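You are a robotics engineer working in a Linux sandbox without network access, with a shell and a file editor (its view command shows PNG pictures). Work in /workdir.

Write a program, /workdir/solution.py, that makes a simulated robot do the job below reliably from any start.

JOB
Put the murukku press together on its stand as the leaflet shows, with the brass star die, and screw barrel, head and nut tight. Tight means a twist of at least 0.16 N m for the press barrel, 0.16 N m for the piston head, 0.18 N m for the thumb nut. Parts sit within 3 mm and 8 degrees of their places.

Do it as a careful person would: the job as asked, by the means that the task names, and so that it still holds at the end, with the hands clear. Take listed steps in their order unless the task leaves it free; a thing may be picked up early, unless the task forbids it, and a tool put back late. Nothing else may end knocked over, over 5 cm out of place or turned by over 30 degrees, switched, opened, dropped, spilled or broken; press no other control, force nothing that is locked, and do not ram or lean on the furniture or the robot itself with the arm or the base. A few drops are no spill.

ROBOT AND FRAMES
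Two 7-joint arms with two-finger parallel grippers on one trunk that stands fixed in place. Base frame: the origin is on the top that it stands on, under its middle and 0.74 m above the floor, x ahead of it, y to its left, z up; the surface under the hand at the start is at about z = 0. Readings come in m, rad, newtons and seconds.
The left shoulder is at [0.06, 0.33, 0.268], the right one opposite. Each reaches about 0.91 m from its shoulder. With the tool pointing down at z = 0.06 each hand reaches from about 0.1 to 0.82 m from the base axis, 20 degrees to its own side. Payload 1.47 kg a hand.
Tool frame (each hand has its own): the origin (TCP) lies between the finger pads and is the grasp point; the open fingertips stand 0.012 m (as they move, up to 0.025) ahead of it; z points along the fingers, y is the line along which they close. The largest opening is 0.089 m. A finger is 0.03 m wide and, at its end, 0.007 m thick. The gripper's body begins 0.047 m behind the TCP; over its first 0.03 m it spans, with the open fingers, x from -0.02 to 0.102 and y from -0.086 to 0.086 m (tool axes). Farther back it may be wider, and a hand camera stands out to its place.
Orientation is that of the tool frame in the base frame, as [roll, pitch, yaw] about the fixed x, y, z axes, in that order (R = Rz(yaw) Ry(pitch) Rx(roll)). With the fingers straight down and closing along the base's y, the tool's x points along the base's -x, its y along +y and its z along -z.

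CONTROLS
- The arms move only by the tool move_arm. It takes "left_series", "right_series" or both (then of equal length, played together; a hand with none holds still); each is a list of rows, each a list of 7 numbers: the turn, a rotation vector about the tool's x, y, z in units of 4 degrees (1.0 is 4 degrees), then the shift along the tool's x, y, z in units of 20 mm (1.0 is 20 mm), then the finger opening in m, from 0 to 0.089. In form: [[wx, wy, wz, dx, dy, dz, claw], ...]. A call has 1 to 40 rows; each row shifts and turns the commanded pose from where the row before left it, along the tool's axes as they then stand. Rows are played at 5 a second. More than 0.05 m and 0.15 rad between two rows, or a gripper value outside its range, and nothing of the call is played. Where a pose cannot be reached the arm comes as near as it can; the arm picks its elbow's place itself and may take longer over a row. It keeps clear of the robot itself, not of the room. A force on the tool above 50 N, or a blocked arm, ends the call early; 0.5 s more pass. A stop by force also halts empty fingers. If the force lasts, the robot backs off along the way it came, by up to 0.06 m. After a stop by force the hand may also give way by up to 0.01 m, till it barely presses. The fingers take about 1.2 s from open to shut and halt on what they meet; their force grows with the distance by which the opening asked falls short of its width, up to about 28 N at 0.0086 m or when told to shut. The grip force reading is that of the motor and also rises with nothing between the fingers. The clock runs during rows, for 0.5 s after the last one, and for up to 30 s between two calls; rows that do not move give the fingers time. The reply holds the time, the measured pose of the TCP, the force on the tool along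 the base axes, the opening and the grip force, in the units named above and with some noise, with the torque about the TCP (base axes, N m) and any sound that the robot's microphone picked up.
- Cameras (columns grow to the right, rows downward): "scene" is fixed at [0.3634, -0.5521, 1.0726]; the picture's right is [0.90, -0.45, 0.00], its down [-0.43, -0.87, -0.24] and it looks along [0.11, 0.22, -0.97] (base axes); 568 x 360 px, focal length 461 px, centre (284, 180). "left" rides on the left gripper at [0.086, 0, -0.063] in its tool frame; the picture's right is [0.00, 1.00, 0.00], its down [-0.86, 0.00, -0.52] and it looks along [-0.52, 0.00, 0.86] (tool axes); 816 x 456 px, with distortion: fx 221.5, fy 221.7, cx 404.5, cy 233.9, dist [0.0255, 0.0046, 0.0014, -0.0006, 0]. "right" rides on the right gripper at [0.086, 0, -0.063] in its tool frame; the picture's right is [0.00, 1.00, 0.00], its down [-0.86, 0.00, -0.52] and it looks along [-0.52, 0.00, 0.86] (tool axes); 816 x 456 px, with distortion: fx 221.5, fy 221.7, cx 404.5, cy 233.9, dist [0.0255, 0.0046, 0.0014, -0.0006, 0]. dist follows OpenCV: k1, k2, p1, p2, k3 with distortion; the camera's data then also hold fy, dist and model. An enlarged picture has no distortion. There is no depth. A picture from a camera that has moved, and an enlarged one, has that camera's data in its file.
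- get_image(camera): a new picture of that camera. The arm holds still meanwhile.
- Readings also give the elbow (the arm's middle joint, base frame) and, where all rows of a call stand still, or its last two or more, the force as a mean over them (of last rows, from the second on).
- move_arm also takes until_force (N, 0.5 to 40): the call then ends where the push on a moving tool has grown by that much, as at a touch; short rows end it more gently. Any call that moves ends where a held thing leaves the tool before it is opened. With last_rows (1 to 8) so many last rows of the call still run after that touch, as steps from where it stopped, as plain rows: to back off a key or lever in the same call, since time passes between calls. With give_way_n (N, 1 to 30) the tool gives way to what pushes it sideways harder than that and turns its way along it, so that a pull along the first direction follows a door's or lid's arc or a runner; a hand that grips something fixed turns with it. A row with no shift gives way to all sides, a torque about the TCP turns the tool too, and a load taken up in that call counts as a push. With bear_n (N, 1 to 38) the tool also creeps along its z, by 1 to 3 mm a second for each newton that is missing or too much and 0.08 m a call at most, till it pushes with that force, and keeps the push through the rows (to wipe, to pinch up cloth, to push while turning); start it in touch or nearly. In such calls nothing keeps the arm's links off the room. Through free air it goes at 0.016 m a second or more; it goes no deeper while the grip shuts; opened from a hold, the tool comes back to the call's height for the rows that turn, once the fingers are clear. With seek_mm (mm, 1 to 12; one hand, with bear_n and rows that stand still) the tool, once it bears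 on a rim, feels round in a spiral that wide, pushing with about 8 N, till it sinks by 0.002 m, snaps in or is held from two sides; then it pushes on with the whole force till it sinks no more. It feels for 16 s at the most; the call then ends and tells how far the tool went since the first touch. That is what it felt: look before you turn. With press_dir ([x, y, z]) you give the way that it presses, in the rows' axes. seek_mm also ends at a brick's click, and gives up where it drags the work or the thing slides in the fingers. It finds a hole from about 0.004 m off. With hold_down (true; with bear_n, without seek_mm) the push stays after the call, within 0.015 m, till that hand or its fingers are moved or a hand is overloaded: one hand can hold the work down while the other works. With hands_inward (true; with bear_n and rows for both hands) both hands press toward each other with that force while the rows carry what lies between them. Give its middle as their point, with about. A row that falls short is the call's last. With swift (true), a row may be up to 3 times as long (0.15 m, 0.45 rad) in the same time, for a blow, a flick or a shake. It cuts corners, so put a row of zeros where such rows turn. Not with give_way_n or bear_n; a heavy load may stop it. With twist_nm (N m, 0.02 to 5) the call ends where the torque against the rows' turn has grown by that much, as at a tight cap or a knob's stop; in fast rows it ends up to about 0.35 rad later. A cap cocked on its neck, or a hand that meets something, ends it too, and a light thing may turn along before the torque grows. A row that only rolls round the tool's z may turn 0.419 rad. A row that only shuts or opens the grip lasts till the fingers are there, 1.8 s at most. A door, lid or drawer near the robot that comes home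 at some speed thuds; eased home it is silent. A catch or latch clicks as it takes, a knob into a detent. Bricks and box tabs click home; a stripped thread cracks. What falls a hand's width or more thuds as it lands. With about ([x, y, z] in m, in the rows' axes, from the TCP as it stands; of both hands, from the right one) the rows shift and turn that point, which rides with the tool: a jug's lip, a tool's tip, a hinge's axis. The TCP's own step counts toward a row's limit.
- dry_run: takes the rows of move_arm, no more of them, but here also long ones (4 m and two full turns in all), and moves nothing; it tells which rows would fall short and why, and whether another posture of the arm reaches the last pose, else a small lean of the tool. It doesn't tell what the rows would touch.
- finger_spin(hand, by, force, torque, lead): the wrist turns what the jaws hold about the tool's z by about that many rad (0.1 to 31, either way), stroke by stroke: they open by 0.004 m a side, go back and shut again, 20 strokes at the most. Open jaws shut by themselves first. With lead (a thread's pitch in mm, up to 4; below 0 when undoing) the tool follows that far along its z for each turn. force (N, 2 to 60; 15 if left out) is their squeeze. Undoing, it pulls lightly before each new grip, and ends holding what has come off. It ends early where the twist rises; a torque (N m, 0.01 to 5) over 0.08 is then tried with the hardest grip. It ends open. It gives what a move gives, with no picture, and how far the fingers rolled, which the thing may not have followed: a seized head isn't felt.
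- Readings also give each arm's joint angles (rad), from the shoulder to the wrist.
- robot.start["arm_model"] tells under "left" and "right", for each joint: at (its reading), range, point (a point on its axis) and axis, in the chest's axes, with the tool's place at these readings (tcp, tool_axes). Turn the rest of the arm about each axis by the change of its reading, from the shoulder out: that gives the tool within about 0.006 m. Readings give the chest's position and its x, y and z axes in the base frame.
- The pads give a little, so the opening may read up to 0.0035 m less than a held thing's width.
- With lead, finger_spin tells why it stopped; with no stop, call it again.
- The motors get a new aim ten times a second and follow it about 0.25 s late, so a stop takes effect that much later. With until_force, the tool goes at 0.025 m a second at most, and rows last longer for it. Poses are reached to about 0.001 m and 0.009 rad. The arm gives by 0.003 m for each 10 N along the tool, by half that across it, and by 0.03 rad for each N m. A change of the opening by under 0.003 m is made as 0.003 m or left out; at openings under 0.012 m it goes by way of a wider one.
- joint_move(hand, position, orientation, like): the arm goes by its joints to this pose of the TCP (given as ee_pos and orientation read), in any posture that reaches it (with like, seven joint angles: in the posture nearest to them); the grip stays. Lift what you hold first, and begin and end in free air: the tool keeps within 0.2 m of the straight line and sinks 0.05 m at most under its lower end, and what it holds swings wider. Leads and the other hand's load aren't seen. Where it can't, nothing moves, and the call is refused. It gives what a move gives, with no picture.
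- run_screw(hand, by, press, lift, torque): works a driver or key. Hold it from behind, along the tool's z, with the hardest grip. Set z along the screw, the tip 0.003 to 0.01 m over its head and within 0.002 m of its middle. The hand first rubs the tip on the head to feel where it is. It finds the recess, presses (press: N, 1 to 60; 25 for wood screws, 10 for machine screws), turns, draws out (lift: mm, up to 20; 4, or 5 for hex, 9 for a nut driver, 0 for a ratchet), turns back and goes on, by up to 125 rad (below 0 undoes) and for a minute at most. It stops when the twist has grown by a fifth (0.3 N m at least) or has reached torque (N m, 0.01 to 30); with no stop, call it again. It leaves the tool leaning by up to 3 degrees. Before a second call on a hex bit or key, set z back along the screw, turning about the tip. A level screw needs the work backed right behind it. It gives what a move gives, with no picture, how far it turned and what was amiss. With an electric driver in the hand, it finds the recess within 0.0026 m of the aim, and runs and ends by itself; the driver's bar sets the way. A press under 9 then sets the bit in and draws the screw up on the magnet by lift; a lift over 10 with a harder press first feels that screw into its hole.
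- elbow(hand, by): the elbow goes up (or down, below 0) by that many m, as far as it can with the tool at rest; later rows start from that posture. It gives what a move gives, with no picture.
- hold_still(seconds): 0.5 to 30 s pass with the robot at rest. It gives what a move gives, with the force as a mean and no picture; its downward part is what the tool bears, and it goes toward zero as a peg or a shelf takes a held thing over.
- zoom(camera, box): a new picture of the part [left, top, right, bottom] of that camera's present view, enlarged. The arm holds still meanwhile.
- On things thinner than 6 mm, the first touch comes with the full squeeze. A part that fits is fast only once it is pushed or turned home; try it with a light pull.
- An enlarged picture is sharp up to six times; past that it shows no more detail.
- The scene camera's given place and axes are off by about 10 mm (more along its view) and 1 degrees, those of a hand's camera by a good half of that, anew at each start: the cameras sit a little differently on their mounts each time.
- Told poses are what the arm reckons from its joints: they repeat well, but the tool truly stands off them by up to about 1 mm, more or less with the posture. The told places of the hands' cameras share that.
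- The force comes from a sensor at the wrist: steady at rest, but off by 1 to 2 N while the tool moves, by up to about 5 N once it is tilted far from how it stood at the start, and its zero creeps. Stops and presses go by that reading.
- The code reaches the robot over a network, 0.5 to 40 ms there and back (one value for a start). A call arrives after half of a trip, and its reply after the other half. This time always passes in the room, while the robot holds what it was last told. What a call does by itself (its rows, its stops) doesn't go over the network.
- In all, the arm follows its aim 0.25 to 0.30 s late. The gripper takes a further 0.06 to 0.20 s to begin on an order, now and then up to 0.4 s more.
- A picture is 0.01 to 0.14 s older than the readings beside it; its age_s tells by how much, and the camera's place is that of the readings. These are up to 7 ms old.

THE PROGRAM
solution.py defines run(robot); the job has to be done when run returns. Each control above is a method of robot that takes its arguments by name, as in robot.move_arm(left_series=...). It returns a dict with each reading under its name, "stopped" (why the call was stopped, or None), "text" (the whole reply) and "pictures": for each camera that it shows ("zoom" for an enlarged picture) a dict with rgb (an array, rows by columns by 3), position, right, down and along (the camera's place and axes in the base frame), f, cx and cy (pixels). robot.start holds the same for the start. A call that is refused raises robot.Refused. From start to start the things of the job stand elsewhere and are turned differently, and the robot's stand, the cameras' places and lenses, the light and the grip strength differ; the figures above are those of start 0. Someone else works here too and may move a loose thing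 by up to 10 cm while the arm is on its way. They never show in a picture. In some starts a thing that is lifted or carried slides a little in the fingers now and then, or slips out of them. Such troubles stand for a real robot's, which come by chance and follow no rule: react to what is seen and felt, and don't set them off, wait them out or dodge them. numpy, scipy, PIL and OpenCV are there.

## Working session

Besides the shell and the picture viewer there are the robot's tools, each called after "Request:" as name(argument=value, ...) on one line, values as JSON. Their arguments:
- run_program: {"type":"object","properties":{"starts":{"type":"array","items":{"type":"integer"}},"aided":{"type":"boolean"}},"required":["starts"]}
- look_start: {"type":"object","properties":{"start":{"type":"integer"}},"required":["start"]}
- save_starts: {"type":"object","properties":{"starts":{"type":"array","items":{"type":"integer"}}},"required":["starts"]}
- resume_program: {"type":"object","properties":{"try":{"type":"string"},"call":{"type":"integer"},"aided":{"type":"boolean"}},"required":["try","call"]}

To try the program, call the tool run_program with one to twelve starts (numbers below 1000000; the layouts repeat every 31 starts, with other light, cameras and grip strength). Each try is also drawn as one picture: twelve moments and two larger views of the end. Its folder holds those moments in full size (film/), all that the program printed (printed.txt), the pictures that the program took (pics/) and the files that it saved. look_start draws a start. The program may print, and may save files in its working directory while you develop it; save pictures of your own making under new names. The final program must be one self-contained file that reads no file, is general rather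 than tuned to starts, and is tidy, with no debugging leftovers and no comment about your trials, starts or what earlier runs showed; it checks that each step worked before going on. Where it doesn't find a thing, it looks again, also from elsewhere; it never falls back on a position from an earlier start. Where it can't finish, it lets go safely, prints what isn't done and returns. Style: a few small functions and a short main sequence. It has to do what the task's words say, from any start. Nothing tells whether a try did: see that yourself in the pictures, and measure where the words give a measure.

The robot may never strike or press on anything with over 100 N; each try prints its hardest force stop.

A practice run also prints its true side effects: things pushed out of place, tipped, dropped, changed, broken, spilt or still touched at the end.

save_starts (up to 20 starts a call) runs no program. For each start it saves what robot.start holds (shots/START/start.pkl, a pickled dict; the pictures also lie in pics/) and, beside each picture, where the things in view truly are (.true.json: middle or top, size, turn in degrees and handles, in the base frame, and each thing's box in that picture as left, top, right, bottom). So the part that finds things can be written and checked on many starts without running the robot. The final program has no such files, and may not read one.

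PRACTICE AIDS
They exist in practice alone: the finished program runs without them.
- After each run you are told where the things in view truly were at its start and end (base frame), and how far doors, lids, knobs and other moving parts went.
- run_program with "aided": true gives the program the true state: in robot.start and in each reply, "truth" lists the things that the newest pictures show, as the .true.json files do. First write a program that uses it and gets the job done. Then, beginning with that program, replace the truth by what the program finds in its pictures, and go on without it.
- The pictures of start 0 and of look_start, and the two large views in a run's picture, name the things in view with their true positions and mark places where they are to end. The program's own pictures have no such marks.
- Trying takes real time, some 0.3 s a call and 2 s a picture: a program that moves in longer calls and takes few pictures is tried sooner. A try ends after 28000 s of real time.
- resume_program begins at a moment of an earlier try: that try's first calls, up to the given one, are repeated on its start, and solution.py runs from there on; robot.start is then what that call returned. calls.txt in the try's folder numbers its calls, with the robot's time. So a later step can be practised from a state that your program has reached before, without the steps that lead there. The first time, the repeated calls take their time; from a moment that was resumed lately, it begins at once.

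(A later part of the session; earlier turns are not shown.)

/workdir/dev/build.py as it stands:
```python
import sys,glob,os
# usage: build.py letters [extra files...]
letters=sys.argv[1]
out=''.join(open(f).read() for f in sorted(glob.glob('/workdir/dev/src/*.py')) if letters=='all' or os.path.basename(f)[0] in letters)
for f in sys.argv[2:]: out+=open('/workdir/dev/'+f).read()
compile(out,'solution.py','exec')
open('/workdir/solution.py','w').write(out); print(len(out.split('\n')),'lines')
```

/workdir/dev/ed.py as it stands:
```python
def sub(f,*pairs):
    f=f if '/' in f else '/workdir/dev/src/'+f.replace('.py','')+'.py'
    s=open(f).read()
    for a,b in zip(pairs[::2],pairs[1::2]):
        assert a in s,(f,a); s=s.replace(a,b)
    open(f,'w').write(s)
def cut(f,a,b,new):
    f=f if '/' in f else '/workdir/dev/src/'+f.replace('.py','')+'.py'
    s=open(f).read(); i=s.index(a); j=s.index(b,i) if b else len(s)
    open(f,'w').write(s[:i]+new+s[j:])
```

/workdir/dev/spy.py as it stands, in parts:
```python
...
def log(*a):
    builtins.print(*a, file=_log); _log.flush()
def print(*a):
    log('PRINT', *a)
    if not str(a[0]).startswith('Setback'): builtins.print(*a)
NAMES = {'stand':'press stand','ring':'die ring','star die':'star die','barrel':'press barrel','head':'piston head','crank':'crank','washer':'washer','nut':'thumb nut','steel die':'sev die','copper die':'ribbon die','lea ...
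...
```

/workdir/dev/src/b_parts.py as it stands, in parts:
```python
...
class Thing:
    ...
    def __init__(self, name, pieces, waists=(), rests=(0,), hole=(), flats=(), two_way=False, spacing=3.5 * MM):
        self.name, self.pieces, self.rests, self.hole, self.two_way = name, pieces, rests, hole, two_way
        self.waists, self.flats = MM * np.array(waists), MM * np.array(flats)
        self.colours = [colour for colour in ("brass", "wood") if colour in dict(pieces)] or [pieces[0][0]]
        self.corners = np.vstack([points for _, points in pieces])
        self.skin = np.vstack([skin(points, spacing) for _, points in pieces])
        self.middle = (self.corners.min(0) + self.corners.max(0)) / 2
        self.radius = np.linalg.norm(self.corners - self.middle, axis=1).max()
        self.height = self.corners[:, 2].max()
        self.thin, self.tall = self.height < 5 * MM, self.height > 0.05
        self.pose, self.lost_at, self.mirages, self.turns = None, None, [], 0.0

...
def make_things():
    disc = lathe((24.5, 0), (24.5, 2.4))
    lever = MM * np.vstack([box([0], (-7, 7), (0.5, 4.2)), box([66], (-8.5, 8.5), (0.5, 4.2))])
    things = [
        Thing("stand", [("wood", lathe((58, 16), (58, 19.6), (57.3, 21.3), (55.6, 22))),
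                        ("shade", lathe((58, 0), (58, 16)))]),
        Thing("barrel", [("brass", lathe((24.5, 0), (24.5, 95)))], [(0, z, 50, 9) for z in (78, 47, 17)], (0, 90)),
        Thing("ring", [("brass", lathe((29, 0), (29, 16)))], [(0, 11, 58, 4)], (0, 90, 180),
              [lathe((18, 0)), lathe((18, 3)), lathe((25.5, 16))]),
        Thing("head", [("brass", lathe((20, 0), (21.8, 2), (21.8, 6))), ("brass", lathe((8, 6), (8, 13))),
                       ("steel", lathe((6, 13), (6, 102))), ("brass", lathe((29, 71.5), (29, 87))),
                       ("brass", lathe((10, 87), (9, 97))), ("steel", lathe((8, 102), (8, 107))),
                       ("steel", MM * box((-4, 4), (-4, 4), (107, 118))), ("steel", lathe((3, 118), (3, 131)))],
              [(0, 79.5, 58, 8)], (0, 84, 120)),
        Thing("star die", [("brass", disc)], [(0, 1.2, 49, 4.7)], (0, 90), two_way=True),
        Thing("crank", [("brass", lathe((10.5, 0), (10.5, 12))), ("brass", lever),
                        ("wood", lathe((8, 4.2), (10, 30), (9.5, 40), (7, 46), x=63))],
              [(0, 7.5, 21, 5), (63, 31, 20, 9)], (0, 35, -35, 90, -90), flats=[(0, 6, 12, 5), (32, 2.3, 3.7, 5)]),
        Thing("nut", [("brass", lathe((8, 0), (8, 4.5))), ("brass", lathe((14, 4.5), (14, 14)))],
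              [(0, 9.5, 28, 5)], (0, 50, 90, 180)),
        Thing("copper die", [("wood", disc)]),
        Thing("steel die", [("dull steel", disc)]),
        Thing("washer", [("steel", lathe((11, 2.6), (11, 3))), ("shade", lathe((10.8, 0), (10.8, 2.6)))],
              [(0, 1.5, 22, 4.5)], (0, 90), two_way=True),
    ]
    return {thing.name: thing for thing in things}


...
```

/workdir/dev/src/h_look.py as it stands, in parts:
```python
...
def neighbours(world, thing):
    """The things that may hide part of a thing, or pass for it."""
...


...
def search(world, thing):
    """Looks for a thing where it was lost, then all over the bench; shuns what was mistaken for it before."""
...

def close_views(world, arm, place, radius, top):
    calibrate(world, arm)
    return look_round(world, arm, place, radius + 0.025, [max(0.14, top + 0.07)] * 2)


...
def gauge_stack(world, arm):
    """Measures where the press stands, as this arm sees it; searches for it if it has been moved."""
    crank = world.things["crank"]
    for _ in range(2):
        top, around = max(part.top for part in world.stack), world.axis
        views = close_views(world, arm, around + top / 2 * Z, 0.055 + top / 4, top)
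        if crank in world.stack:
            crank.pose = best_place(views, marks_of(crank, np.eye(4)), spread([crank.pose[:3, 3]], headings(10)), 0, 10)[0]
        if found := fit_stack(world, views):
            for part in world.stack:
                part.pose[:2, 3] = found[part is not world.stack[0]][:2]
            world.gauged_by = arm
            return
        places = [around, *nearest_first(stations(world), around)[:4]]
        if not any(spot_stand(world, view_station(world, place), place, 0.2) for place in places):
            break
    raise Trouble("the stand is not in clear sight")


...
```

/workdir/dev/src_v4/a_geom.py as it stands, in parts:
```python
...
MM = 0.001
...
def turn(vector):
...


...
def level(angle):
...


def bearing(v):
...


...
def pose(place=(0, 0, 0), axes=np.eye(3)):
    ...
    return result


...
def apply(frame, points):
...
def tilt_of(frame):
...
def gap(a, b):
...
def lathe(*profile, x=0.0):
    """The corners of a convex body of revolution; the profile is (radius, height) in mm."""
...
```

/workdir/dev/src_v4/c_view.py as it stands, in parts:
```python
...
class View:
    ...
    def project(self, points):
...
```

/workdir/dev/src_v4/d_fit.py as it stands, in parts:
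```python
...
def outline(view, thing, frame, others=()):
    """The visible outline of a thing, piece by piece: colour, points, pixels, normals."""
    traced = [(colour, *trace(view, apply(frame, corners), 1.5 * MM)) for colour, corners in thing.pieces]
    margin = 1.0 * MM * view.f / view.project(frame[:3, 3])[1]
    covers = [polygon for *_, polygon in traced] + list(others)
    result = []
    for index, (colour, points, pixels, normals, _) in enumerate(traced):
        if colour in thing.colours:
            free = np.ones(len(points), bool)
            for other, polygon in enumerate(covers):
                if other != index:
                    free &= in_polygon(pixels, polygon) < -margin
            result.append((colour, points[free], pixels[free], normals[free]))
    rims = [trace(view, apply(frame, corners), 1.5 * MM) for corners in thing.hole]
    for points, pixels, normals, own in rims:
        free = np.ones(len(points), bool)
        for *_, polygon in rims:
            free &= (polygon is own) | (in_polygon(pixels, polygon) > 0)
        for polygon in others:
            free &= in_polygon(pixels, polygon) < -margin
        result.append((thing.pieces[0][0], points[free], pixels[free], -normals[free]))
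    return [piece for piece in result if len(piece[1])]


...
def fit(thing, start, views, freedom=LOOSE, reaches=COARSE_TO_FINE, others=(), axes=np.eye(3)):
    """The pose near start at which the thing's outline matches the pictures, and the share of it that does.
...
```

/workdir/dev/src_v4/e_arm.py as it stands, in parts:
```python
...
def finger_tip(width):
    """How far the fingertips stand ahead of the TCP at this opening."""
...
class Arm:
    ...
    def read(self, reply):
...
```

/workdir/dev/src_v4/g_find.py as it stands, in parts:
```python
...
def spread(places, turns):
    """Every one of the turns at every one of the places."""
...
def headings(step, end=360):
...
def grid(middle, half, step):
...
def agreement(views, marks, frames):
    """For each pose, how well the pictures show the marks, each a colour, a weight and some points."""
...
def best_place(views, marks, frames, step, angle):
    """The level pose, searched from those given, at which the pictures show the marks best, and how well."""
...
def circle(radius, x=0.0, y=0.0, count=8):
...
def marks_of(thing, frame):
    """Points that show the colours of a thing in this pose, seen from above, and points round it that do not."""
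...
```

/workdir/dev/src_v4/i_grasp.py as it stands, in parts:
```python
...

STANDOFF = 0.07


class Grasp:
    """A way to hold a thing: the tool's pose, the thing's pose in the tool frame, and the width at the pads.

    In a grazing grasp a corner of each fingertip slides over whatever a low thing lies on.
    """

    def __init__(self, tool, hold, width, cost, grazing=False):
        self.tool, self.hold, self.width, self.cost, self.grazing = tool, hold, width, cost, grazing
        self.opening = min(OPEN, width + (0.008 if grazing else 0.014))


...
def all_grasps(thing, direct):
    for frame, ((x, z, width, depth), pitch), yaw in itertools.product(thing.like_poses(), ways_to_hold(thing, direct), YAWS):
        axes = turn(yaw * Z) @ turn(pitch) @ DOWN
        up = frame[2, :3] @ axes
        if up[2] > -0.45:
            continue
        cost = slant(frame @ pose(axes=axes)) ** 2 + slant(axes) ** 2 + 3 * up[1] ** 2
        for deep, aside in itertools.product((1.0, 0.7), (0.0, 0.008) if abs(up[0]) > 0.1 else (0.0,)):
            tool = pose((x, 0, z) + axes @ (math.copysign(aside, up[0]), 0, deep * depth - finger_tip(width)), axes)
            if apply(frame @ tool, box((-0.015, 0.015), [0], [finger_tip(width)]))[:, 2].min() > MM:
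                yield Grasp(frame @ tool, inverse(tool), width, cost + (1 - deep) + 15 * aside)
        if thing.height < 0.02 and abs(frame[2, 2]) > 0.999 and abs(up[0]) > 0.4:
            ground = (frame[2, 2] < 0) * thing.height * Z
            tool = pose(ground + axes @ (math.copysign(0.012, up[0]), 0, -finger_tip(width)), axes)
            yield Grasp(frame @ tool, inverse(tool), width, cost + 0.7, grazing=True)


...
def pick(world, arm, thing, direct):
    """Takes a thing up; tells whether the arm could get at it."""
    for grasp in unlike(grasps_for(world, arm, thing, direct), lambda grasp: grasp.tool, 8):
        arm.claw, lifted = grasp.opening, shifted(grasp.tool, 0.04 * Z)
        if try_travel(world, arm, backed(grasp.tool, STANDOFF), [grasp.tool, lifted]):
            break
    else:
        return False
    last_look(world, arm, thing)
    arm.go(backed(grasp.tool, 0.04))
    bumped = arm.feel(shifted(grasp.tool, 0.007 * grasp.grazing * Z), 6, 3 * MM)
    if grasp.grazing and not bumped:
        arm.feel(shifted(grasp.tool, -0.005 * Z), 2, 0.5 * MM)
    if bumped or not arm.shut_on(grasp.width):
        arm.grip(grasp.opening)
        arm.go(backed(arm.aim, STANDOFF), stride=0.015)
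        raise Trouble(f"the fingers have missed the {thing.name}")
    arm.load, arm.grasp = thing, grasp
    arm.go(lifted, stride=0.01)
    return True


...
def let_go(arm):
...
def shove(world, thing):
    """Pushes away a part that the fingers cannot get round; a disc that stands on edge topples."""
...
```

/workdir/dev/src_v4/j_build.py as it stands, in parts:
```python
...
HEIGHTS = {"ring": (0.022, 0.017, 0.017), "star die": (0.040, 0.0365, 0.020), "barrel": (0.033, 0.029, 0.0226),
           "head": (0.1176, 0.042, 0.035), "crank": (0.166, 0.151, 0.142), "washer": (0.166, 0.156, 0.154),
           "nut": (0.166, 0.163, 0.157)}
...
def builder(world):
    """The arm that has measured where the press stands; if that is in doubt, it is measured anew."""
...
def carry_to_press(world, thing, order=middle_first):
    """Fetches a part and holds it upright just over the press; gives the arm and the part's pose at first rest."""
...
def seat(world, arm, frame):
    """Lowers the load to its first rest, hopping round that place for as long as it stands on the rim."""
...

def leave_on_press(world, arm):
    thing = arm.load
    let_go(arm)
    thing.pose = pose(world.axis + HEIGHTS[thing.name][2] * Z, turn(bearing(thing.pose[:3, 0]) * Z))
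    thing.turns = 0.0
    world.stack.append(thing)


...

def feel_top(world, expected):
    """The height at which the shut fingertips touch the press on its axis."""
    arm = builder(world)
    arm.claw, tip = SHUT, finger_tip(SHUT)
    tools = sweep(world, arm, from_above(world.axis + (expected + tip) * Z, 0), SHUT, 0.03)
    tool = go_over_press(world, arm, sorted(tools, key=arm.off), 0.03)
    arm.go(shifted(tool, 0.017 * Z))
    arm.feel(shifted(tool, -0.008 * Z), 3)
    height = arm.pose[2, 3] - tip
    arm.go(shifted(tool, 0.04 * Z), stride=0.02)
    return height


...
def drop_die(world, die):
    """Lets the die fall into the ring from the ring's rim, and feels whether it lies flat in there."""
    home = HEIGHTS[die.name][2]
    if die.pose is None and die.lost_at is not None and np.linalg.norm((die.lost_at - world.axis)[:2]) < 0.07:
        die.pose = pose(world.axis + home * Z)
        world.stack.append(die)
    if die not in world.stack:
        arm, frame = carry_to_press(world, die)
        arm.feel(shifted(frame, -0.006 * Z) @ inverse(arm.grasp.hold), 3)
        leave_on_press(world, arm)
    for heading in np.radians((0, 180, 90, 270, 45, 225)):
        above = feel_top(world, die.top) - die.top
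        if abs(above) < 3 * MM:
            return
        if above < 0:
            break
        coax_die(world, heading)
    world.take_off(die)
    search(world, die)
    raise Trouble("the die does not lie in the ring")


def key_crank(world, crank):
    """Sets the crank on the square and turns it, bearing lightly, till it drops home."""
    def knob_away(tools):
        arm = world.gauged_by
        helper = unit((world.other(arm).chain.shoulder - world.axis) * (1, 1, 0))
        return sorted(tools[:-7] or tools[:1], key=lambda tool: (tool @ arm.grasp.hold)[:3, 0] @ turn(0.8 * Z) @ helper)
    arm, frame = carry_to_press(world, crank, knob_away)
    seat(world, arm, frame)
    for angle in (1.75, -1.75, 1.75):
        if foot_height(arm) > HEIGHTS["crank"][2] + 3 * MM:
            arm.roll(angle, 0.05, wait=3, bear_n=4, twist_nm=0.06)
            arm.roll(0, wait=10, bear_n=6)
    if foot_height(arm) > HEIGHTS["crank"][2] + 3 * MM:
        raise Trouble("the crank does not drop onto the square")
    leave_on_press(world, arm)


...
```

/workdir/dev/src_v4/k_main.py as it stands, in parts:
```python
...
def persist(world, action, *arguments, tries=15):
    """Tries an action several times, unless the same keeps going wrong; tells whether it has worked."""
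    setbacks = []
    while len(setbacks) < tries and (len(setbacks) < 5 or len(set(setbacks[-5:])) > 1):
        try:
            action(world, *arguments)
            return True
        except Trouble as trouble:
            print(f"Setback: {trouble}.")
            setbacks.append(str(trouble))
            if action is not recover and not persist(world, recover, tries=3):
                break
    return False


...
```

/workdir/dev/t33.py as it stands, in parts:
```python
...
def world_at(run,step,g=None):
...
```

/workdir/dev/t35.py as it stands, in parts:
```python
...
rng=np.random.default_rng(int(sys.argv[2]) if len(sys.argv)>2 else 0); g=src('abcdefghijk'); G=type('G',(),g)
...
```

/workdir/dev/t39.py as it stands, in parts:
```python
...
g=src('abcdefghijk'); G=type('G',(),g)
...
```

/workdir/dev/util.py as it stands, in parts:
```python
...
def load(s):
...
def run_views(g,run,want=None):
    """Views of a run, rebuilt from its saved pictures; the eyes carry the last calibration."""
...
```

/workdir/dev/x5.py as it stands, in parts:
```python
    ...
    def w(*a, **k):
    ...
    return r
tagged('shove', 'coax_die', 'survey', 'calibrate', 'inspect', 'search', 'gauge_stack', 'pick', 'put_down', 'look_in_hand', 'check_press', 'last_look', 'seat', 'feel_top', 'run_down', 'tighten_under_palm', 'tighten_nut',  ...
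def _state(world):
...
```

```bash
cd /workdir; python - <<'E'
import sys; sys.path.insert(0,'dev')
from ed import *
sub('d_fit','''    covers = [polygon for *_, polygon in traced] + list(others)
    result = []
    for index, (colour, points, pixels, normals, _) in enumerate(traced):
        if colour in thing.colours:
            free = np.ones(len(points), bool)
            for other, polygon in enumerate(covers):
                if other != index:
''','''    covers = [polygon for *_, polygon in traced if not thing.thin] + list(others)
    result = []
    for colour, points, pixels, normals, own in traced:
        if colour in thing.colours:
            free = np.ones(len(points), bool)
            for polygon in covers:
                if polygon is not own:
''')
sub('b_parts','("shade", lathe((10.8, 0), (10.8, 2.6)))','("shade", lathe((11, 0), (11, 2.6)))')
E
python dev/t31.py washer;  python dev/t42.py 036_start7 5 washer 592 595 608 611 625 629 | grep -v '^  '; python dev/t37.py
```

```text
washer 35 xy rms 1.07 max 2.11  match mean 1.09 min 1.04 []
592 inspect washer (array([ 0.4655, -0.3582,  0.0015]), np.float64(0.03610180165558726)) [0.468, -0.359, 0.002] 0
True (array([ 0.4661, -0.3581,  0.0015]), 0.0)
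 flat at truth [(array([ 0.4662, -0.3582,  0.002 ]), np.float64(1.0))]
608 inspect washer (array([ 0.4668, -0.3585,  0.0047]), np.float64(0.03610180165558726)) [0.468, -0.359, 0.002] 0
True (array([ 0.4662, -0.358 ,  0.0015]), 0.0)
 flat at truth [(array([ 0.4664, -0.3581,  0.002 ]), np.float64(1.0))]
625 inspect washer (array([ 0.466 , -0.3578,  0.0015]), np.float64(0.03610180165558726)) [0.468, -0.348, 0.002] 0
True (array([ 0.4655, -0.3471,  0.0015]), 0.0)
 flat at truth [(array([ 0.4656, -0.3472,  0.002 ]), np.float64(0.8928571428571429))]
      [0.5357 0.1091 0.0135] 0 m 0.54
      [0.536  0.1092 0.0135] 0 m 0.51
      [0.5652 0.1251 0.0015] 0 m 0.58
      [0.4383 0.366  0.011 ] 90 m 0.70
      [0.4383 0.366  0.011 ] 90 m 0.70
      [0.5231 0.1173 0.023 ] 90 m 0.70
794 search washer True True (array([0.4383, 0.366 , 0.011 ]), 90.0) 1.0 s
      [0.4378 0.3652 0.011 ] 90 m 0.70
      [0.4378 0.3652 0.011 ] 90 m 0.70
      [0.45   0.3532 0.011 ] 90 m 0.62
800 search washer True True (array([0.4378, 0.3652, 0.011 ]), 90.0) 0.7 s
      [0.5311 0.0928 0.0015] 0 m 0.70
      [0.5277 0.1136 0.0225] 0 m 0.52
      [0.5629 0.1228 0.0015] 0 m 0.49
      [0.4384 0.3662 0.011 ] 90 m 0.70
      [0.4384 0.3662 0.011 ] 90 m 0.70
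      [0.5359 0.113  0.011 ] 90 m 0.68
806 search washer True True (array([0.4384, 0.3662, 0.011 ]), 90.0) 0.9 s
      [0.5574 0.1365 0.0283] 17 m 0.41
      [0.5575 0.1358 0.0225] 0 m 0.42
      [0.544  0.1285 0.023 ] 90 m 0.70
      [0.544  0.1285 0.023 ] 90 m 0.70
      [0.5369 0.1158 0.011 ] 90 m 0.70
812 inspect washer False False False 0.2 s
      [0.74   0.0642 0.011 ] 90 m 0.55
      [0.74   0.0642 0.011 ] 90 m 0.55
      [0.7321 0.0771 0.032 ] 90 m 0.55
819 search washer False False False 0.5 s
      [0.5647 0.1459 0.011 ] 90 m 0.57
      [0.5647 0.1459 0.011 ] 90 m 0.57
      [0.572  0.1604 0.032 ] 90 m 0.54
826 inspect washer False False False 0.2 s
      [0.4859 0.3066 0.0015] 0 m 0.53
      [0.4896 0.2995 0.0135] 0 m 0.41
      [0.4405 0.3671 0.011 ] 90 m 0.69
      [0.4405 0.3671 0.011 ] 90 m 0.69
      [0.5582 0.3931 0.032 ] 90 m 0.54
833 search washer True True (array([0.4405, 0.3671, 0.011 ]), 90.0) 0.5 s
      [0.5306 0.1119 0.023 ] 27 m 0.55
      [0.5555 0.1362 0.0265] 20 m 0.51
      [0.5326 0.1119 0.02  ] 29 m 0.56
      [0.4495 0.3536 0.011 ] 90 m 0.64
      [0.4495 0.3536 0.011 ] 90 m 0.64
      [0.5357 0.1144 0.011 ] 90 m 0.65
839 search washer True True (array([0.5326, 0.1119, 0.02  ]), 29.37909742367586) 1.0 s
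      [0.7314 0.0926 0.011 ] 90 m 0.47
      [0.7314 0.0926 0.011 ] 90 m 0.47
      [0.7329 0.0908 0.011 ] 90 m 0.47
846 search washer False False False 0.4 s
      [0.5254 0.4142 0.011 ] 90 m 0.70
      [0.5254 0.4142 0.011 ] 90 m 0.70
      [0.5393 0.3872 0.023 ] 90 m 0.68
853 search washer False True (array([0.5393, 0.3872, 0.023 ]), 90.0) 0.4 s
      [0.3073 0.222  0.0225] 0 m 0.48
      [0.3072 0.2221 0.0225] 0 m 0.48
      [0.3046 0.2301 0.011 ] 90 m 0.70
      [0.3046 0.2301 0.011 ] 90 m 0.70
      [0.3113 0.2232 0.023 ] 90 m 0.70
859 search washer False False False 1.1 s
      [0.4384 0.3653 0.011 ] 90 m 0.70
      [0.4384 0.3653 0.011 ] 90 m 0.70
      [0.4383 0.3653 0.011 ] 90 m 0.70
865 search washer True True (array([0.4384, 0.3653, 0.011 ]), 90.0) 0.7 s
      [0.735 0.789 0.032] 90 m 0.56
      [0.735 0.789 0.032] 90 m 0.56
      [0.7357 0.7887 0.032 ] 90 m 0.56
872 search washer False False False 0.4 s
      [0.5546 0.4942 0.0122] 13 m 0.42
      [0.523  0.3993 0.023 ] 90 m 0.59
      [0.523  0.3993 0.023 ] 90 m 0.59
      [0.5511 0.3998 0.023 ] 90 m 0.59
879 search washer False False False 0.8 s
      [-0.072   0.4215 -0.0056] 7 m 0.62
      [-0.0726  0.4216 -0.0057] 5 m 0.61
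      [-0.0714  0.4213 -0.0053] 8 m 0.62
      [-0.0249  0.4078  0.023 ] 90 m 0.66
      [-0.0249  0.4078  0.023 ] 90 m 0.66
      [0.1122 0.0349 0.032 ] 90 m 0.60
885 search washer False False False 0.8 s
      [ 0.1136 -0.166   0.032 ] 90 m 0.58
      [ 0.1136 -0.166   0.032 ] 90 m 0.58
      [ 0.4212 -0.2163  0.032 ] 90 m 0.53
893 search washer False False False 0.6 s
```

```bash
cd /workdir; cat dev/t35.py; cat dev/t39.py; cat dev/t41.py
```

```text
"""How many random resting poses after a drop have no grasp."""
from t33 import *
import glob
rng=np.random.default_rng(int(sys.argv[2]) if len(sys.argv)>2 else 0); g=src('abcdefghijk'); G=type('G',(),g)
runs=[os.path.basename(d) for d in glob.glob('/workdir/runs/03[25]_start*')]
name=sys.argv[1]; step=[s[1] for s in g['STEPS']].index(name); bad=0; n=0; t0=time.time()
while n<int(os.environ.get('N',40)):
    rn=runs[rng.integers(len(runs))]
    try: _,w,r=world_at(rn,step,g)
    except KeyError: continue
    th=w.things[name]
    if th.pose is None: continue
    u=rng.uniform(0,1); p=(th.centre*(1-u)+w.axis*u+rng.normal(0,0.04,3))*(1,1,0); ang=th.rests[rng.integers(len(th.rests))]
    pts=w.obstacles(but=[th]); ok=False
    for z in (0,0.012,0.022):
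        th.pose=G.pose(p+z*G.Z,G.turn(rng.uniform(0,6.3)*G.Z))@G.resting(th,ang); S=G.apply(th.pose,th.skin)
        under=pts[(pts[:,2]>z-0.002)&(pts[:,2]<z+0.001)]
        sup=z==0 or (len(under) and G.cKDTree(under[:,:2]).query(S[:,:2])[0].mean()<0.004)
        hi=pts[pts[:,2]>z+0.002]
        if sup and G.cKDTree(hi[:,:2]).query(S[:,:2])[0].min()>0.003 and len(w.on_bench(p[None])): ok=True; break
    if not ok: continue
    n+=1; arm,d=G.choose_plan(w,th,set())
    if arm is None: bad+=1; print(rn,'ang',ang,'z',z,'at',th.centre.round(3),'axis %.3f'%np.linalg.norm((th.centre-w.axis)[:2]),'sh',[round(np.linalg.norm((th.centre-a.chain.shoulder)[:2]),2) for a in w.arms],flush=True)
print(name,'no grasp',bad,'of',n,'cpu %.0f'%(time.time()-t0))
"""Survey identification on saved runs."""
from t33 import *
g=src('abcdefghijk'); G=type('G',(),g)
for d in sys.argv[1:]:
    rn=os.path.basename(d)
    try: _,w,r=world_at(rn,-1,g)
    except Exception as e: print(rn,'skip'); continue
    S,eyes=run_views(g,rn,lambda sh: sh['tag']=='survey' and sh['kind']=='zoom'); V=[sh['view'] for sh in S if 'view' in sh]
    T=[sh for sh in S if sh['tag'].startswith(('survey','calib'))][-1]['truth']; T=dict(true(int(rn.split('start')[1])),**[sh for sh in S if sh['tag']=='survey'][-1]['truth'])
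    mid=G.apply(w.leaflet.pose,-0.26*G.Y); out=[]
    for n in ('steel die','washer'): w.things[n].pose=None
    for n in ('steel die','washer'):
        th=w.things[n]; best=[]; f=g['settle']
        def st(*a): r=f(*a); best.append((r[1],G.apply(r[0],th.middle))); return r
        g['settle']=st; ok=G.identify(w,th,V,mid,0.7); g['settle']=f; c=np.array(T[NAMES[n]]['centre']) if NAMES[n] in T else np.zeros(3)
        good=max([m for m,p in best if np.linalg.norm(p-c)<0.008]+[0]); bad=max([m for m,p in best if np.linalg.norm(p-c)>0.02]+[0])
        out.append('%s %s err %s good %.2f bad %.2f'%(n[:2],ok,ok and '%.1f'%(1e3*np.linalg.norm(th.centre-c)),good,bad))
    print(rn,' | '.join(out),flush=True)
from t33 import *
g=src('abcdefghijk'); G=type('G',(),g)
for rn,step,name,p,ang,z in (('035_start11',5,'washer',(0.439,0.367),90,0),('035_start4',5,'washer',(0.216,-0.031),90,0.022),('032_start6',6,'nut',(0.404,-0.214),90,0),('035_start8',4,'crank',(0.826,-0.557),90,0),('035_start5',4,'crank',(0.257,-0.157),90,0)):
    _,w,r=world_at(rn,step,g); th=w.things[name]; th.pose=G.pose((*p,z),G.turn(-0.6*G.Z))@G.resting(th,ang)
    for a in w.arms: a.go(G.pose(a.posts[0][:3,3],a.aim[:3,:3]))
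    def pa(world,arm,start,way,f=g.setdefault('pa0',g['push_along'])):
        ok=f(world,arm,start,way); print('  ',arm.side,start[:3,3],'slant %.0f'%np.degrees(G.slant(start)),way,ok); return ok
    g['push_along']=pa; t0=time.time(); print(rn,name,G.choose_plan(w,th,set()),w.axis,th.pose[:3,2])
    try: G.shove(w,th)
    except G.Trouble as e: print(e)
    print('   %.1f s'%(time.time()-t0))
```

```bash
cd /workdir; python - <<'E'
import sys; sys.path.insert(0,'dev')
from ed import *
sub('b_parts','''              [(0, 1.5, 22, 4.5)], (0, 90), two_way=True),''','''              [(0, 1.5, 22, 4.5)], (0, 90), [lathe((3.3, 3))], two_way=True),''')
s=open('dev/t35.py').read()
s=s.replace("u=rng.uniform(0,1); p=(th.centre*(1-u)+w.axis*u+rng.normal(0,0.04,3))*(1,1,0)","p=w.axis+G.level(rng.uniform(0,6.3))*rng.uniform(0.035,0.11)")
s=s.replace("if arm is None: bad+=1;","""if arm is None:
        sh+=1; g['push_along']=lambda *a: True; keep=th.pose
        try: G.shove(w,th); continue
        except G.Trouble: th.pose=keep
    if arm is None: bad+=1;""").replace("bad=0;","bad=sh=0;").replace("'no grasp',bad","'no grasp',sh,'no shove',bad").replace("rests[rng.integers(len(th.rests))]","rests[rng.integers(len(th.rests))*(not th.thin)]")
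open('dev/t44.py','w').write(s)
E
python dev/t31.py washer; (N=30 python dev/t44.py washer &  N=30 python dev/t44.py nut; wait); (N=30 python dev/t44.py "star die" & python dev/t39.py runs/035_start{1,4,12,20} runs/036_start{7,9}; wait)
```

```text
washer 35 xy rms 1.07 max 2.12  match mean 1.09 min 1.01 []
032_start13 ang 0 z 0 at [ 0.228 -0.115  0.001] axis 0.077 sh [np.float64(0.48), np.float64(0.27)]
washer no grasp 2 no shove 1 of 30 cpu 72
032_start6 ang 50 z 0.022 at [ 0.533 -0.234  0.034] axis 0.049 sh [np.float64(0.74), np.float64(0.48)]
nut no grasp 5 no shove 1 of 30 cpu 93
035_start1 st True err 1.8 good 1.04 bad 0.46 | wa True err 0.9 good 0.92 bad 0.49
035_start4 st True err 0.8 good 1.04 bad 0.00 | wa True err 1.2 good 0.99 bad 0.00
035_start12 st True err 3.1 good 0.77 bad 0.00 | wa True err 1.5 good 0.86 bad 0.00
star die no grasp 0 no shove 0 of 30 cpu 59
035_start20 st True err 1.3 good 1.01 bad 0.00 | wa True err 2.3 good 0.85 bad 0.70
036_start7 st True err 6.5 good 0.94 bad 0.00 | wa True err 1.2 good 0.79 bad 0.00
036_start9 st True err 2.0 good 1.06 bad 0.24 | wa True err 0.5 good 0.97 bad 0.00
```

```bash
cd /workdir; python - <<'E'
import sys; sys.path.insert(0,'dev')
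from ed import *
sub('b_parts','''(0, 90), [lathe((3.3, 3))], two_way=True),''','''(0, 90), two_way=True),''')
E
cat > dev/t45.py <<'E'
import sys; sys.path.insert(0,'/workdir/dev')
from t33 import *
g=src('abcdefghijk'); G=type('G',(),g); ims=[]
for d in sys.argv[1:]:
    rn=os.path.basename(d); ck=pickle.load(open(d+'/ck.pkl','rb'))
    if 6 not in ck: continue
    _,w,r=world_at(rn,6,g)
    S,eyes=run_views(g,rn,lambda sh: sh['n']>ck[4][0] and sh['tag'].startswith('gauge_stack'))
    V=[sh for sh in S if 'view' in sh]; out=[]
    for a,b in zip(V[::2],V[1::2]):
        T=a['truth']; on=T['washer']['centre'][2]>0.1; nut=T['thumb nut']['centre'][2]>0.1; crank=T['crank']['centre'][2]>0.1
        ax=np.array(T['press barrel']['centre'])*(1,1,0); vs=[a['view'],b['view']]
        sc=[G.agreement(vs,[('brass',1.0,G.circle(rad,count=16))],G.pose(ax+z*G.Z)[None])[0] for rad,z in ((0.0075,0.1555),(0.012,0.17))]
        out.append('%s %.2f %.2f'%('nut' if nut else 'washer' if on else 'crank' if crank else 'head',*sc))
        if on and not nut and len(ims)<24:
            for v in vs:
                u=v.project(ax+0.157*G.Z)[0].astype(int); sl=np.s_[max(0,u[1]-70):u[1]+70,max(0,u[0]-70):u[0]+70]
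                ims+=[cv2.resize(x[sl],(280,280)) for x in (v.rgb,(255*np.nan_to_num(v.colour('brass'))).astype(np.uint8))]
    print(rn,' | '.join(out),flush=True)
grid(ims,8,'/workdir/dev/o.png')
E
python dev/t45.py runs/035_start{1,4,12,20,23} runs/036_start10 runs/032_start{0,6,13,18,4}
```

```text
035_start1 head 0.44 0.22 | nut 0.89 0.97
035_start4 head 0.50 0.19 | crank 0.87 0.38 | washer 0.40 0.20 | nut 0.95 1.00
035_start12 head 0.50 0.19 | nut 0.94 0.97 | nut 0.91 0.98 | nut 0.91 0.97 | nut 0.96 0.98 | nut 0.90 0.94 | nut 0.89 0.88
035_start20 head 0.58 0.21 | nut 0.70 0.83
035_start23 head 0.50 0.22 | head 0.52 0.20 | nut 0.88 1.00
036_start10 head 0.40 0.22 | nut 0.97 1.00
032_start0 nut 0.96 0.98
032_start6 nut 0.94 1.00
032_start13 crank 0.84 0.41 | nut 0.96 1.00
032_start18 washer 0.45 0.28 | washer 0.34 0.32 | washer 0.26 0.13 | washer 0.28 0.31 | nut 0.92 0.96
```

View /workdir/dev/o.png

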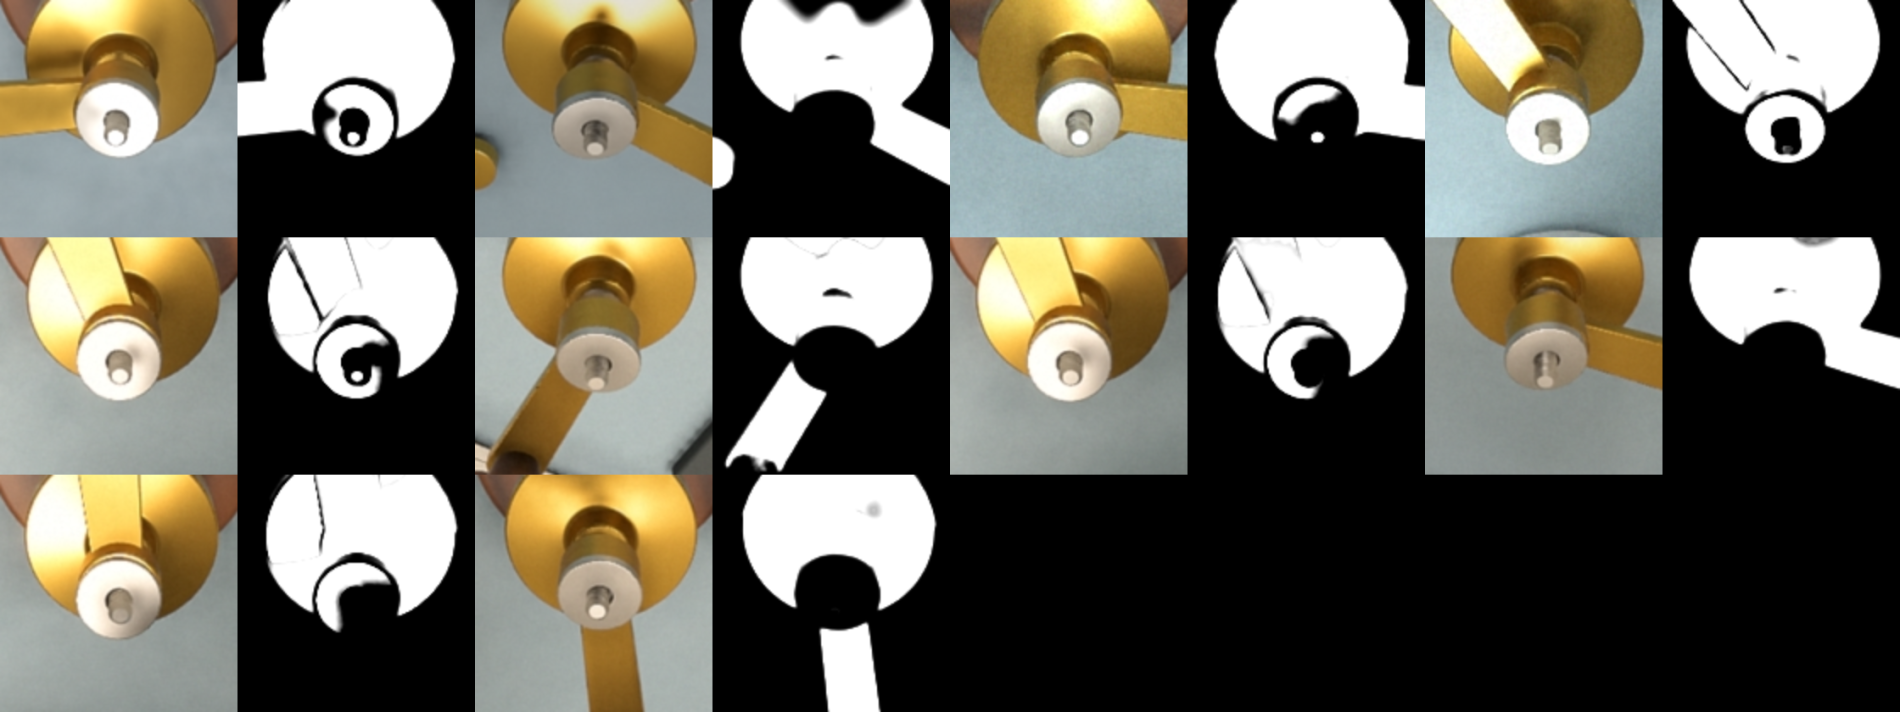

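```bash
cd /workdir; cat > dev/t46.py <<'E'
import re,glob,numpy as np,sys
for d in sorted(glob.glob('/workdir/runs/0[23][0-9]_start*')):
    if d.split('/')[-1][:3] in ('033','034','036','037') or int(d.split('/')[-1][:3])<29: continue
    try: L=open(d+'/log.txt').read().split('\n')
    except: continue
    axis=None; name=None; tg=None; out=[]; arr=[]
    for i,l in enumerate(L):
        m=re.search(r'= gauge_stack \[\s*(\S+)\s+(\S+)',l)
        if m: axis=np.array([float(m[1]),float(m[2])])
        if l.startswith('> pick'): name=l[7:].rsplit(' ',1)[0]; tg=None; seen=False
        m=re.search(r't=(\d+) p=\[\s*(\S+)\s+(\S+)\s+([^\]\s]+).* g=(\d+)',l)
        if m and name:
            t=int(m[1]); p=np.array([float(m[k]) for k in(2,3,4)])
            if tg is None and int(m[5])>15: tg=t
            if tg and axis is not None:
                dist=np.linalg.norm(p[:2]-axis)
                if 'left the tool' in l: out.append('%s %ds d%.2f z%.2f'%(name,t-tg,dist,p[2]))
                elif dist<0.01 and not seen: arr.append(t-tg); seen=True
    print(d.split('/')[-1],out,'arrive',arr)
E
python dev/t46.py
```

```text
029_start0 [] arrive [5, 5, 6, 4, 4]
029_start1 [] arrive [5, 6]
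029_start13 [] arrive [6, 5, 5, 4]
029_start18 [] arrive [6, 5, 8]
029_start2 [] arrive [6, 6, 28, 5]
029_start3 [] arrive []
031_start0 [] arrive [5, 5, 4, 5]
031_start1 ['ring 2s d0.27 z0.08', 'head 7s d0.22 z0.11', 'head 4s d0.17 z0.25', 'head 1s d0.17 z0.13'] arrive [5, 5, 4]
031_start13 [] arrive [6, 5, 4, 25, 6, 5, 6, 7]
031_start18 [] arrive [7, 5, 7, 6, 9, 8, 6]
031_start2 [] arrive [8, 6, 4, 30, 5, 7, 7, 5]
031_start3 ['nut 5s d0.35 z0.12'] arrive [12, 6, 5, 6, 6, 9, 31, 6]
032_start0 [] arrive [6, 5, 6, 5, 5, 6, 5, 5, 9, 8, 5]
032_start1 ['nut 1s d0.47 z0.08'] arrive [5, 5, 4, 5, 12, 6, 7]
032_start11 ['ring 3s d0.15 z0.07', 'ring 1s d0.15 z0.06', 'ring 1s d0.15 z0.07', 'star die 3s d0.21 z0.08', 'star die 6s d0.28 z0.08', 'star die 1s d0.35 z0.04', 'star die 1s d0.36 z0.04', 'star die 1s d0.36 z0.04', 'star die 1s d0.37 z0.04', 'star die 1s d0.38 z0.04', 'star die 0s d0.38 z0.03'] arrive [5, 5, 4, 5, 5, 5]
032_start13 [] arrive [5, 5, 4, 22, 7, 6, 7, 8]
032_start18 ['crank 1s d0.25 z0.08'] arrive [6, 6, 7, 6, 8, 7, 27, 6, 4, 5]
032_start4 ['washer 5s d0.00 z0.21'] arrive [5, 6, 3, 26, 5, 6, 46, 6]
032_start6 [] arrive [5, 6, 4, 5, 6, 7, 5]
032_start8 ['barrel 2s d0.16 z0.13', 'crank 9s d0.23 z0.08', 'crank 4s d0.17 z0.18', 'washer 1s d0.18 z0.05', 'washer 1s d0.18 z0.04', 'washer 1s d0.18 z0.04', 'nut 4s d0.15 z0.22'] arrive [6, 6, 4, 5, 5, 6, 7, 5, 6, 5, 5, 6, 5, 5, 6, 5, 6]
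035_start1 [] arrive [6, 5, 4, 27, 6, 12, 8, 6]
035_start11 ['barrel 4s d0.11 z0.14', 'washer 5s d0.16 z0.22'] arrive [5, 6, 5, 5, 6, 12]
035_start12 [] arrive [4, 5, 6, 33, 6, 5, 7, 7]
035_start20 [] arrive [5, 6, 4, 30, 10, 14, 6, 10]
035_start23 [] arrive [6, 6, 4, 30, 6, 6, 5, 10, 7]
035_start4 [] arrive [5, 6, 5, 30, 6, 6, 7, 30, 5]
035_start5 ['head 2s d0.14 z0.13', 'crank 7s d0.10 z0.19'] arrive [6, 6, 10, 41, 5]
035_start8 ['crank 8s d0.40 z0.08'] arrive [6, 6, 4, 25, 5]
```

```bash
cd /workdir; python - <<'E'
import sys; sys.path.insert(0,'dev')
from ed import *
sub('b_parts','''        self.pose, self.lost_at, self.mirages, self.turns = None, None, [], 0.0''','''        self.pose, self.lost_at, self.mirages, self.turns, self.grazed = None, None, [], 0.0, 0''')
sub('i_grasp','''            ground = (frame[2, 2] < 0) * thing.height * Z
            tool = pose(ground + axes @ (math.copysign(0.012, up[0]), 0, -finger_tip(width)), axes)
''','''            ground, corner = (frame[2, 2] < 0) * thing.height * Z, GRAZING_POINTS[thing.grazed % len(GRAZING_POINTS)]
            tool = pose(ground + axes @ (math.copysign(corner, up[0]), 0, -finger_tip(width)), axes)
''')
sub('i_grasp','''STANDOFF = 0.07
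''','''STANDOFF = 0.07
GRAZING_POINTS = (0.0135, 0.0155, 0.011)
''')
sub('i_grasp','''    In a grazing grasp a corner of each fingertip slides over whatever a low thing lies on.
''','''    In a grazing grasp a corner of each fingertip slides over whatever a low thing lies on. The point along the
    fingertips that meets the thing changes from one attempt to the next.
''')
sub('i_grasp','''    if grasp.grazing and not bumped:
''','''    if grasp.grazing and not bumped:
        thing.grazed += 1
''')
sub('k_main','(len(setbacks) < 5 or len(set(setbacks[-5:])) > 1)','(len(setbacks) < 7 or len(set(setbacks[-7:])) > 1)')
cut('j_build','def leave_on_press','def feel_top','''def add_to_stack(world, thing):
    heading = 0.0 if thing.pose is None else bearing(thing.pose[:3, 0])
    thing.pose, thing.turns = pose(world.axis + HEIGHTS[thing.name][2] * Z, turn(heading * Z)), 0.0
    world.stack.append(thing)


def leave_on_press(world, arm):
    thing = arm.load
    let_go(arm)
    add_to_stack(world, thing)


def lost_over_press(world, thing):
    return thing.pose is None and thing.lost_at is not None and np.linalg.norm((thing.lost_at - world.axis)[:2]) < 0.07


def spot_on_press(world, thing):
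    """Looks whether a lost part has landed on the press; if so, notes its pose. The washer hides the crank's hub."""
    start = pose(world.axis + HEIGHTS[thing.name][1] * Z)
    top = max(start[2, 3] + thing.height, *(part.top for part in world.stack))
    views = close_views(world, builder(world), apply(start, thing.middle * Z), thing.radius + 0.02, top)
    if thing.thin:
        hub = [("brass", 1.0, circle(0.0075, count=16))]
        frame, match = start, max((1 - agreement([view], hub, start[None])[0] for view in views), default=0)
    else:
        start = best_place(views, marks_of(thing, np.eye(4)), spread([start[:3, 3]], headings(10)), 0, 10)[0]
        frame, match = fit(thing, start, views, others=neighbours(world, thing))
    if match > 0.6 and gap(frame, start) < 0.012:
        thing.pose = frame


def mount(world, thing):
    """Puts a part onto the press and lets go of it, unless it has fallen into its place."""
    if lost_over_press(world, thing):
        spot_on_press(world, thing)
        if thing.pose is not None and tilt_of(thing.pose) < 4 and thing.pose[2, 3] < HEIGHTS[thing.name][1] + 2.5 * MM:
            add_to_stack(world, thing)
            return
    arm, frame = carry_to_press(world, thing)
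    seat(world, arm, frame)
    leave_on_press(world, arm)


''')
sub('j_build','''    home = HEIGHTS[die.name][2]
    if die.pose is None and die.lost_at is not None and np.linalg.norm((die.lost_at - world.axis)[:2]) < 0.07:
        die.pose = pose(world.axis + home * Z)
        world.stack.append(die)
''','''    if lost_over_press(world, die):
        add_to_stack(world, die)
''')
sub('j_build','''    arm, frame = carry_to_press(world, crank, knob_away)
''','''    if lost_over_press(world, crank):
        spot_on_press(world, crank)
    arm, frame = carry_to_press(world, crank, knob_away)
''')
E
cat > dev/t47.py <<'E'
"""spot_on_press on saved gauge views: every part after the stack's state, present or not."""
import sys; sys.path.insert(0,'/workdir/dev')
from t33 import *
g=src('abcdefghijk'); G=type('G',(),g); order=[s[1] for s in g['STEPS']]
f=g['fit']; last=[]
def ft(*a,**k): r=f(*a,**k); last[:]=[r[1],G.gap(r[0],a[1])]; return r
g['fit']=ft
for d in sys.argv[1:]:
    rn=os.path.basename(d); ck=pickle.load(open(d+'/ck.pkl','rb'))
    S,eyes=run_views(g,rn,lambda sh: sh['tag'].startswith('gauge_stack')); V=[sh for sh in S if 'view' in sh]; out=[]
    for a,b in zip(V[::2],V[1::2]):
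        T=a['truth']; ax=np.array(T['press stand']['centre'])*(1,1,0)
        on=[n for n in order if NAMES[n] in T and np.linalg.norm((T[NAMES[n]]['centre']-ax)[:2])<0.035]
        for name,there in ([(on[-1],True)] if on else [])+([(order[len(on)],False)] if len(on)<7 else []):
            if name=='star die' or order.index(name) not in ck: continue
            _,w,r=world_at(rn,order.index(name),g); th=w.things[name]; th.pose=None; w.gauged_by=w.arms[0]
            for p in w.stack: p.pose[:2,3]=ax[:2]
            if 'crank' in on and name!='crank': c=np.array(T['crank']['centre'])-ax; w.things['crank'].pose[:3,:3]=G.turn(G.bearing(c)*G.Z)
            g['close_views']=lambda *x: [a['view'],b['view']]; last[:]=[0,0]
            G.spot_on_press(w,th)
            out.append('%s%s %s%.2f %.0f%s'%(name,'+' if there else '-','' if there==(th.pose is not None) else 'WRONG ',last[0],1e3*last[1],'' if th.pose is None else ' z%.0f t%.0f'%(1e3*th.pose[2,3],G.tilt_of(th.pose))))
    print(rn,' | '.join(out),flush=True)
E
python dev/t47.py runs/035_start{1,4,20} runs/032_start{13,18} & python dev/t47.py runs/035_start23 runs/036_start{10,9,7}; wait
```

```text
035_start1 ring- 0.01 6 | barrel+ 0.96 5 z24 t0 | head- 0.41 24 | head+ 0.90 9 z34 t0 | crank- 0.10 7 | nut+ 1.00 6 z158 t1
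035_start23 ring- 0.00 0 | ring+ 0.97 2 z19 t4 | barrel+ 0.95 5 z24 t1 | head- 0.25 26 | head+ 0.90 9 z34 t2 | crank- 0.04 2 | head+ 0.88 8 z34 t1 | crank- 0.02 5 | nut+ 1.00 5 z158 t1
036_start10 ring- 0.01 5 | ring- 0.01 5 | ring+ 0.93 3 z19 t2 | barrel+ 0.92 8 z22 t3 | head- 0.09 5 | head+ 0.89 9 z33 t0 | crank- 0.11 5 | nut+ 1.00 6 z157 t1
035_start4 ring- 0.00 5 | ring+ 0.94 4 z20 t5 | barrel+ 0.90 5 z24 t1 | head- 0.35 27 | barrel+ 0.94 6 z23 t1 | head- 0.45 23 | head+ 0.88 8 z34 t1 | crank- 0.00 0 | head+ 0.81 9 z34 t2 | crank- WRONG 0.96 10 z142 t6 | washer+ 0.00 0 z156 t0 | nut- 0.00 0 | nut+ 1.00 6 z158 t1
035_start20 ring- 0.01 7 | barrel+ 0.95 5 z24 t1 | head- 0.49 20 | head+ 0.91 8 z34 t0 | crank- 0.07 5 | nut+ 1.00 6 z158 t4
036_start9 ring- 0.00 0 | barrel- 0.06 6 | barrel+ 0.94 5 z24 t0 | head- 0.46 22 | head+ 0.91 9 z34 t1 | crank- 0.06 5 | head+ 0.85 8 z34 t0 | crank- 0.04 8 | washer+ 0.00 0 z156 t0
036_start7 ring- 0.00 0 | barrel+ 0.92 6 z24 t3 | head- 0.49 19 | head+ 0.89 8 z34 t0 | crank- 0.04 3
032_start13 ring- 0.01 6 | ring+ 0.95 3 z20 t3 | barrel+ 0.95 6 z24 t1 | head- 0.53 23 | crank+ 0.92 7 z145 t6 | washer- 0.00 0 | nut+ 1.00 5 z158 t2
032_start18 ring- 0.00 3 | washer+ 0.00 0 z156 t0 | nut- 0.31 14 | washer+ 0.00 0 z156 t0 | nut- 0.00 0 | washer+ 0.00 0 z156 t0 | nut- 0.00 0 | washer+ 0.00 0 z156 t0 | nut- 0.02 4 | nut+ 1.00 6 z157 t2
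```

```bash
cd /workdir; sed -i "s/tagged('shove', /tagged('spot_on_press', 'shove', /" dev/x5.py; python dev/build.py all spy.py x5.py; STEPS=7 timeout 500 python dev/t14.py 15 | tail -5
```

```text
2171 lines
15 baL*(40) riL(0) stR(0) baR(0) s5.2 s3.4 heR*(44) heL(0) s5.2 s5.2 crL(0) waR(10) nuR*(10) nuL(0) s5.2 s2.4 help(65d) t=676 calls 468 pics 76 dry 0/103 cpu 51
```

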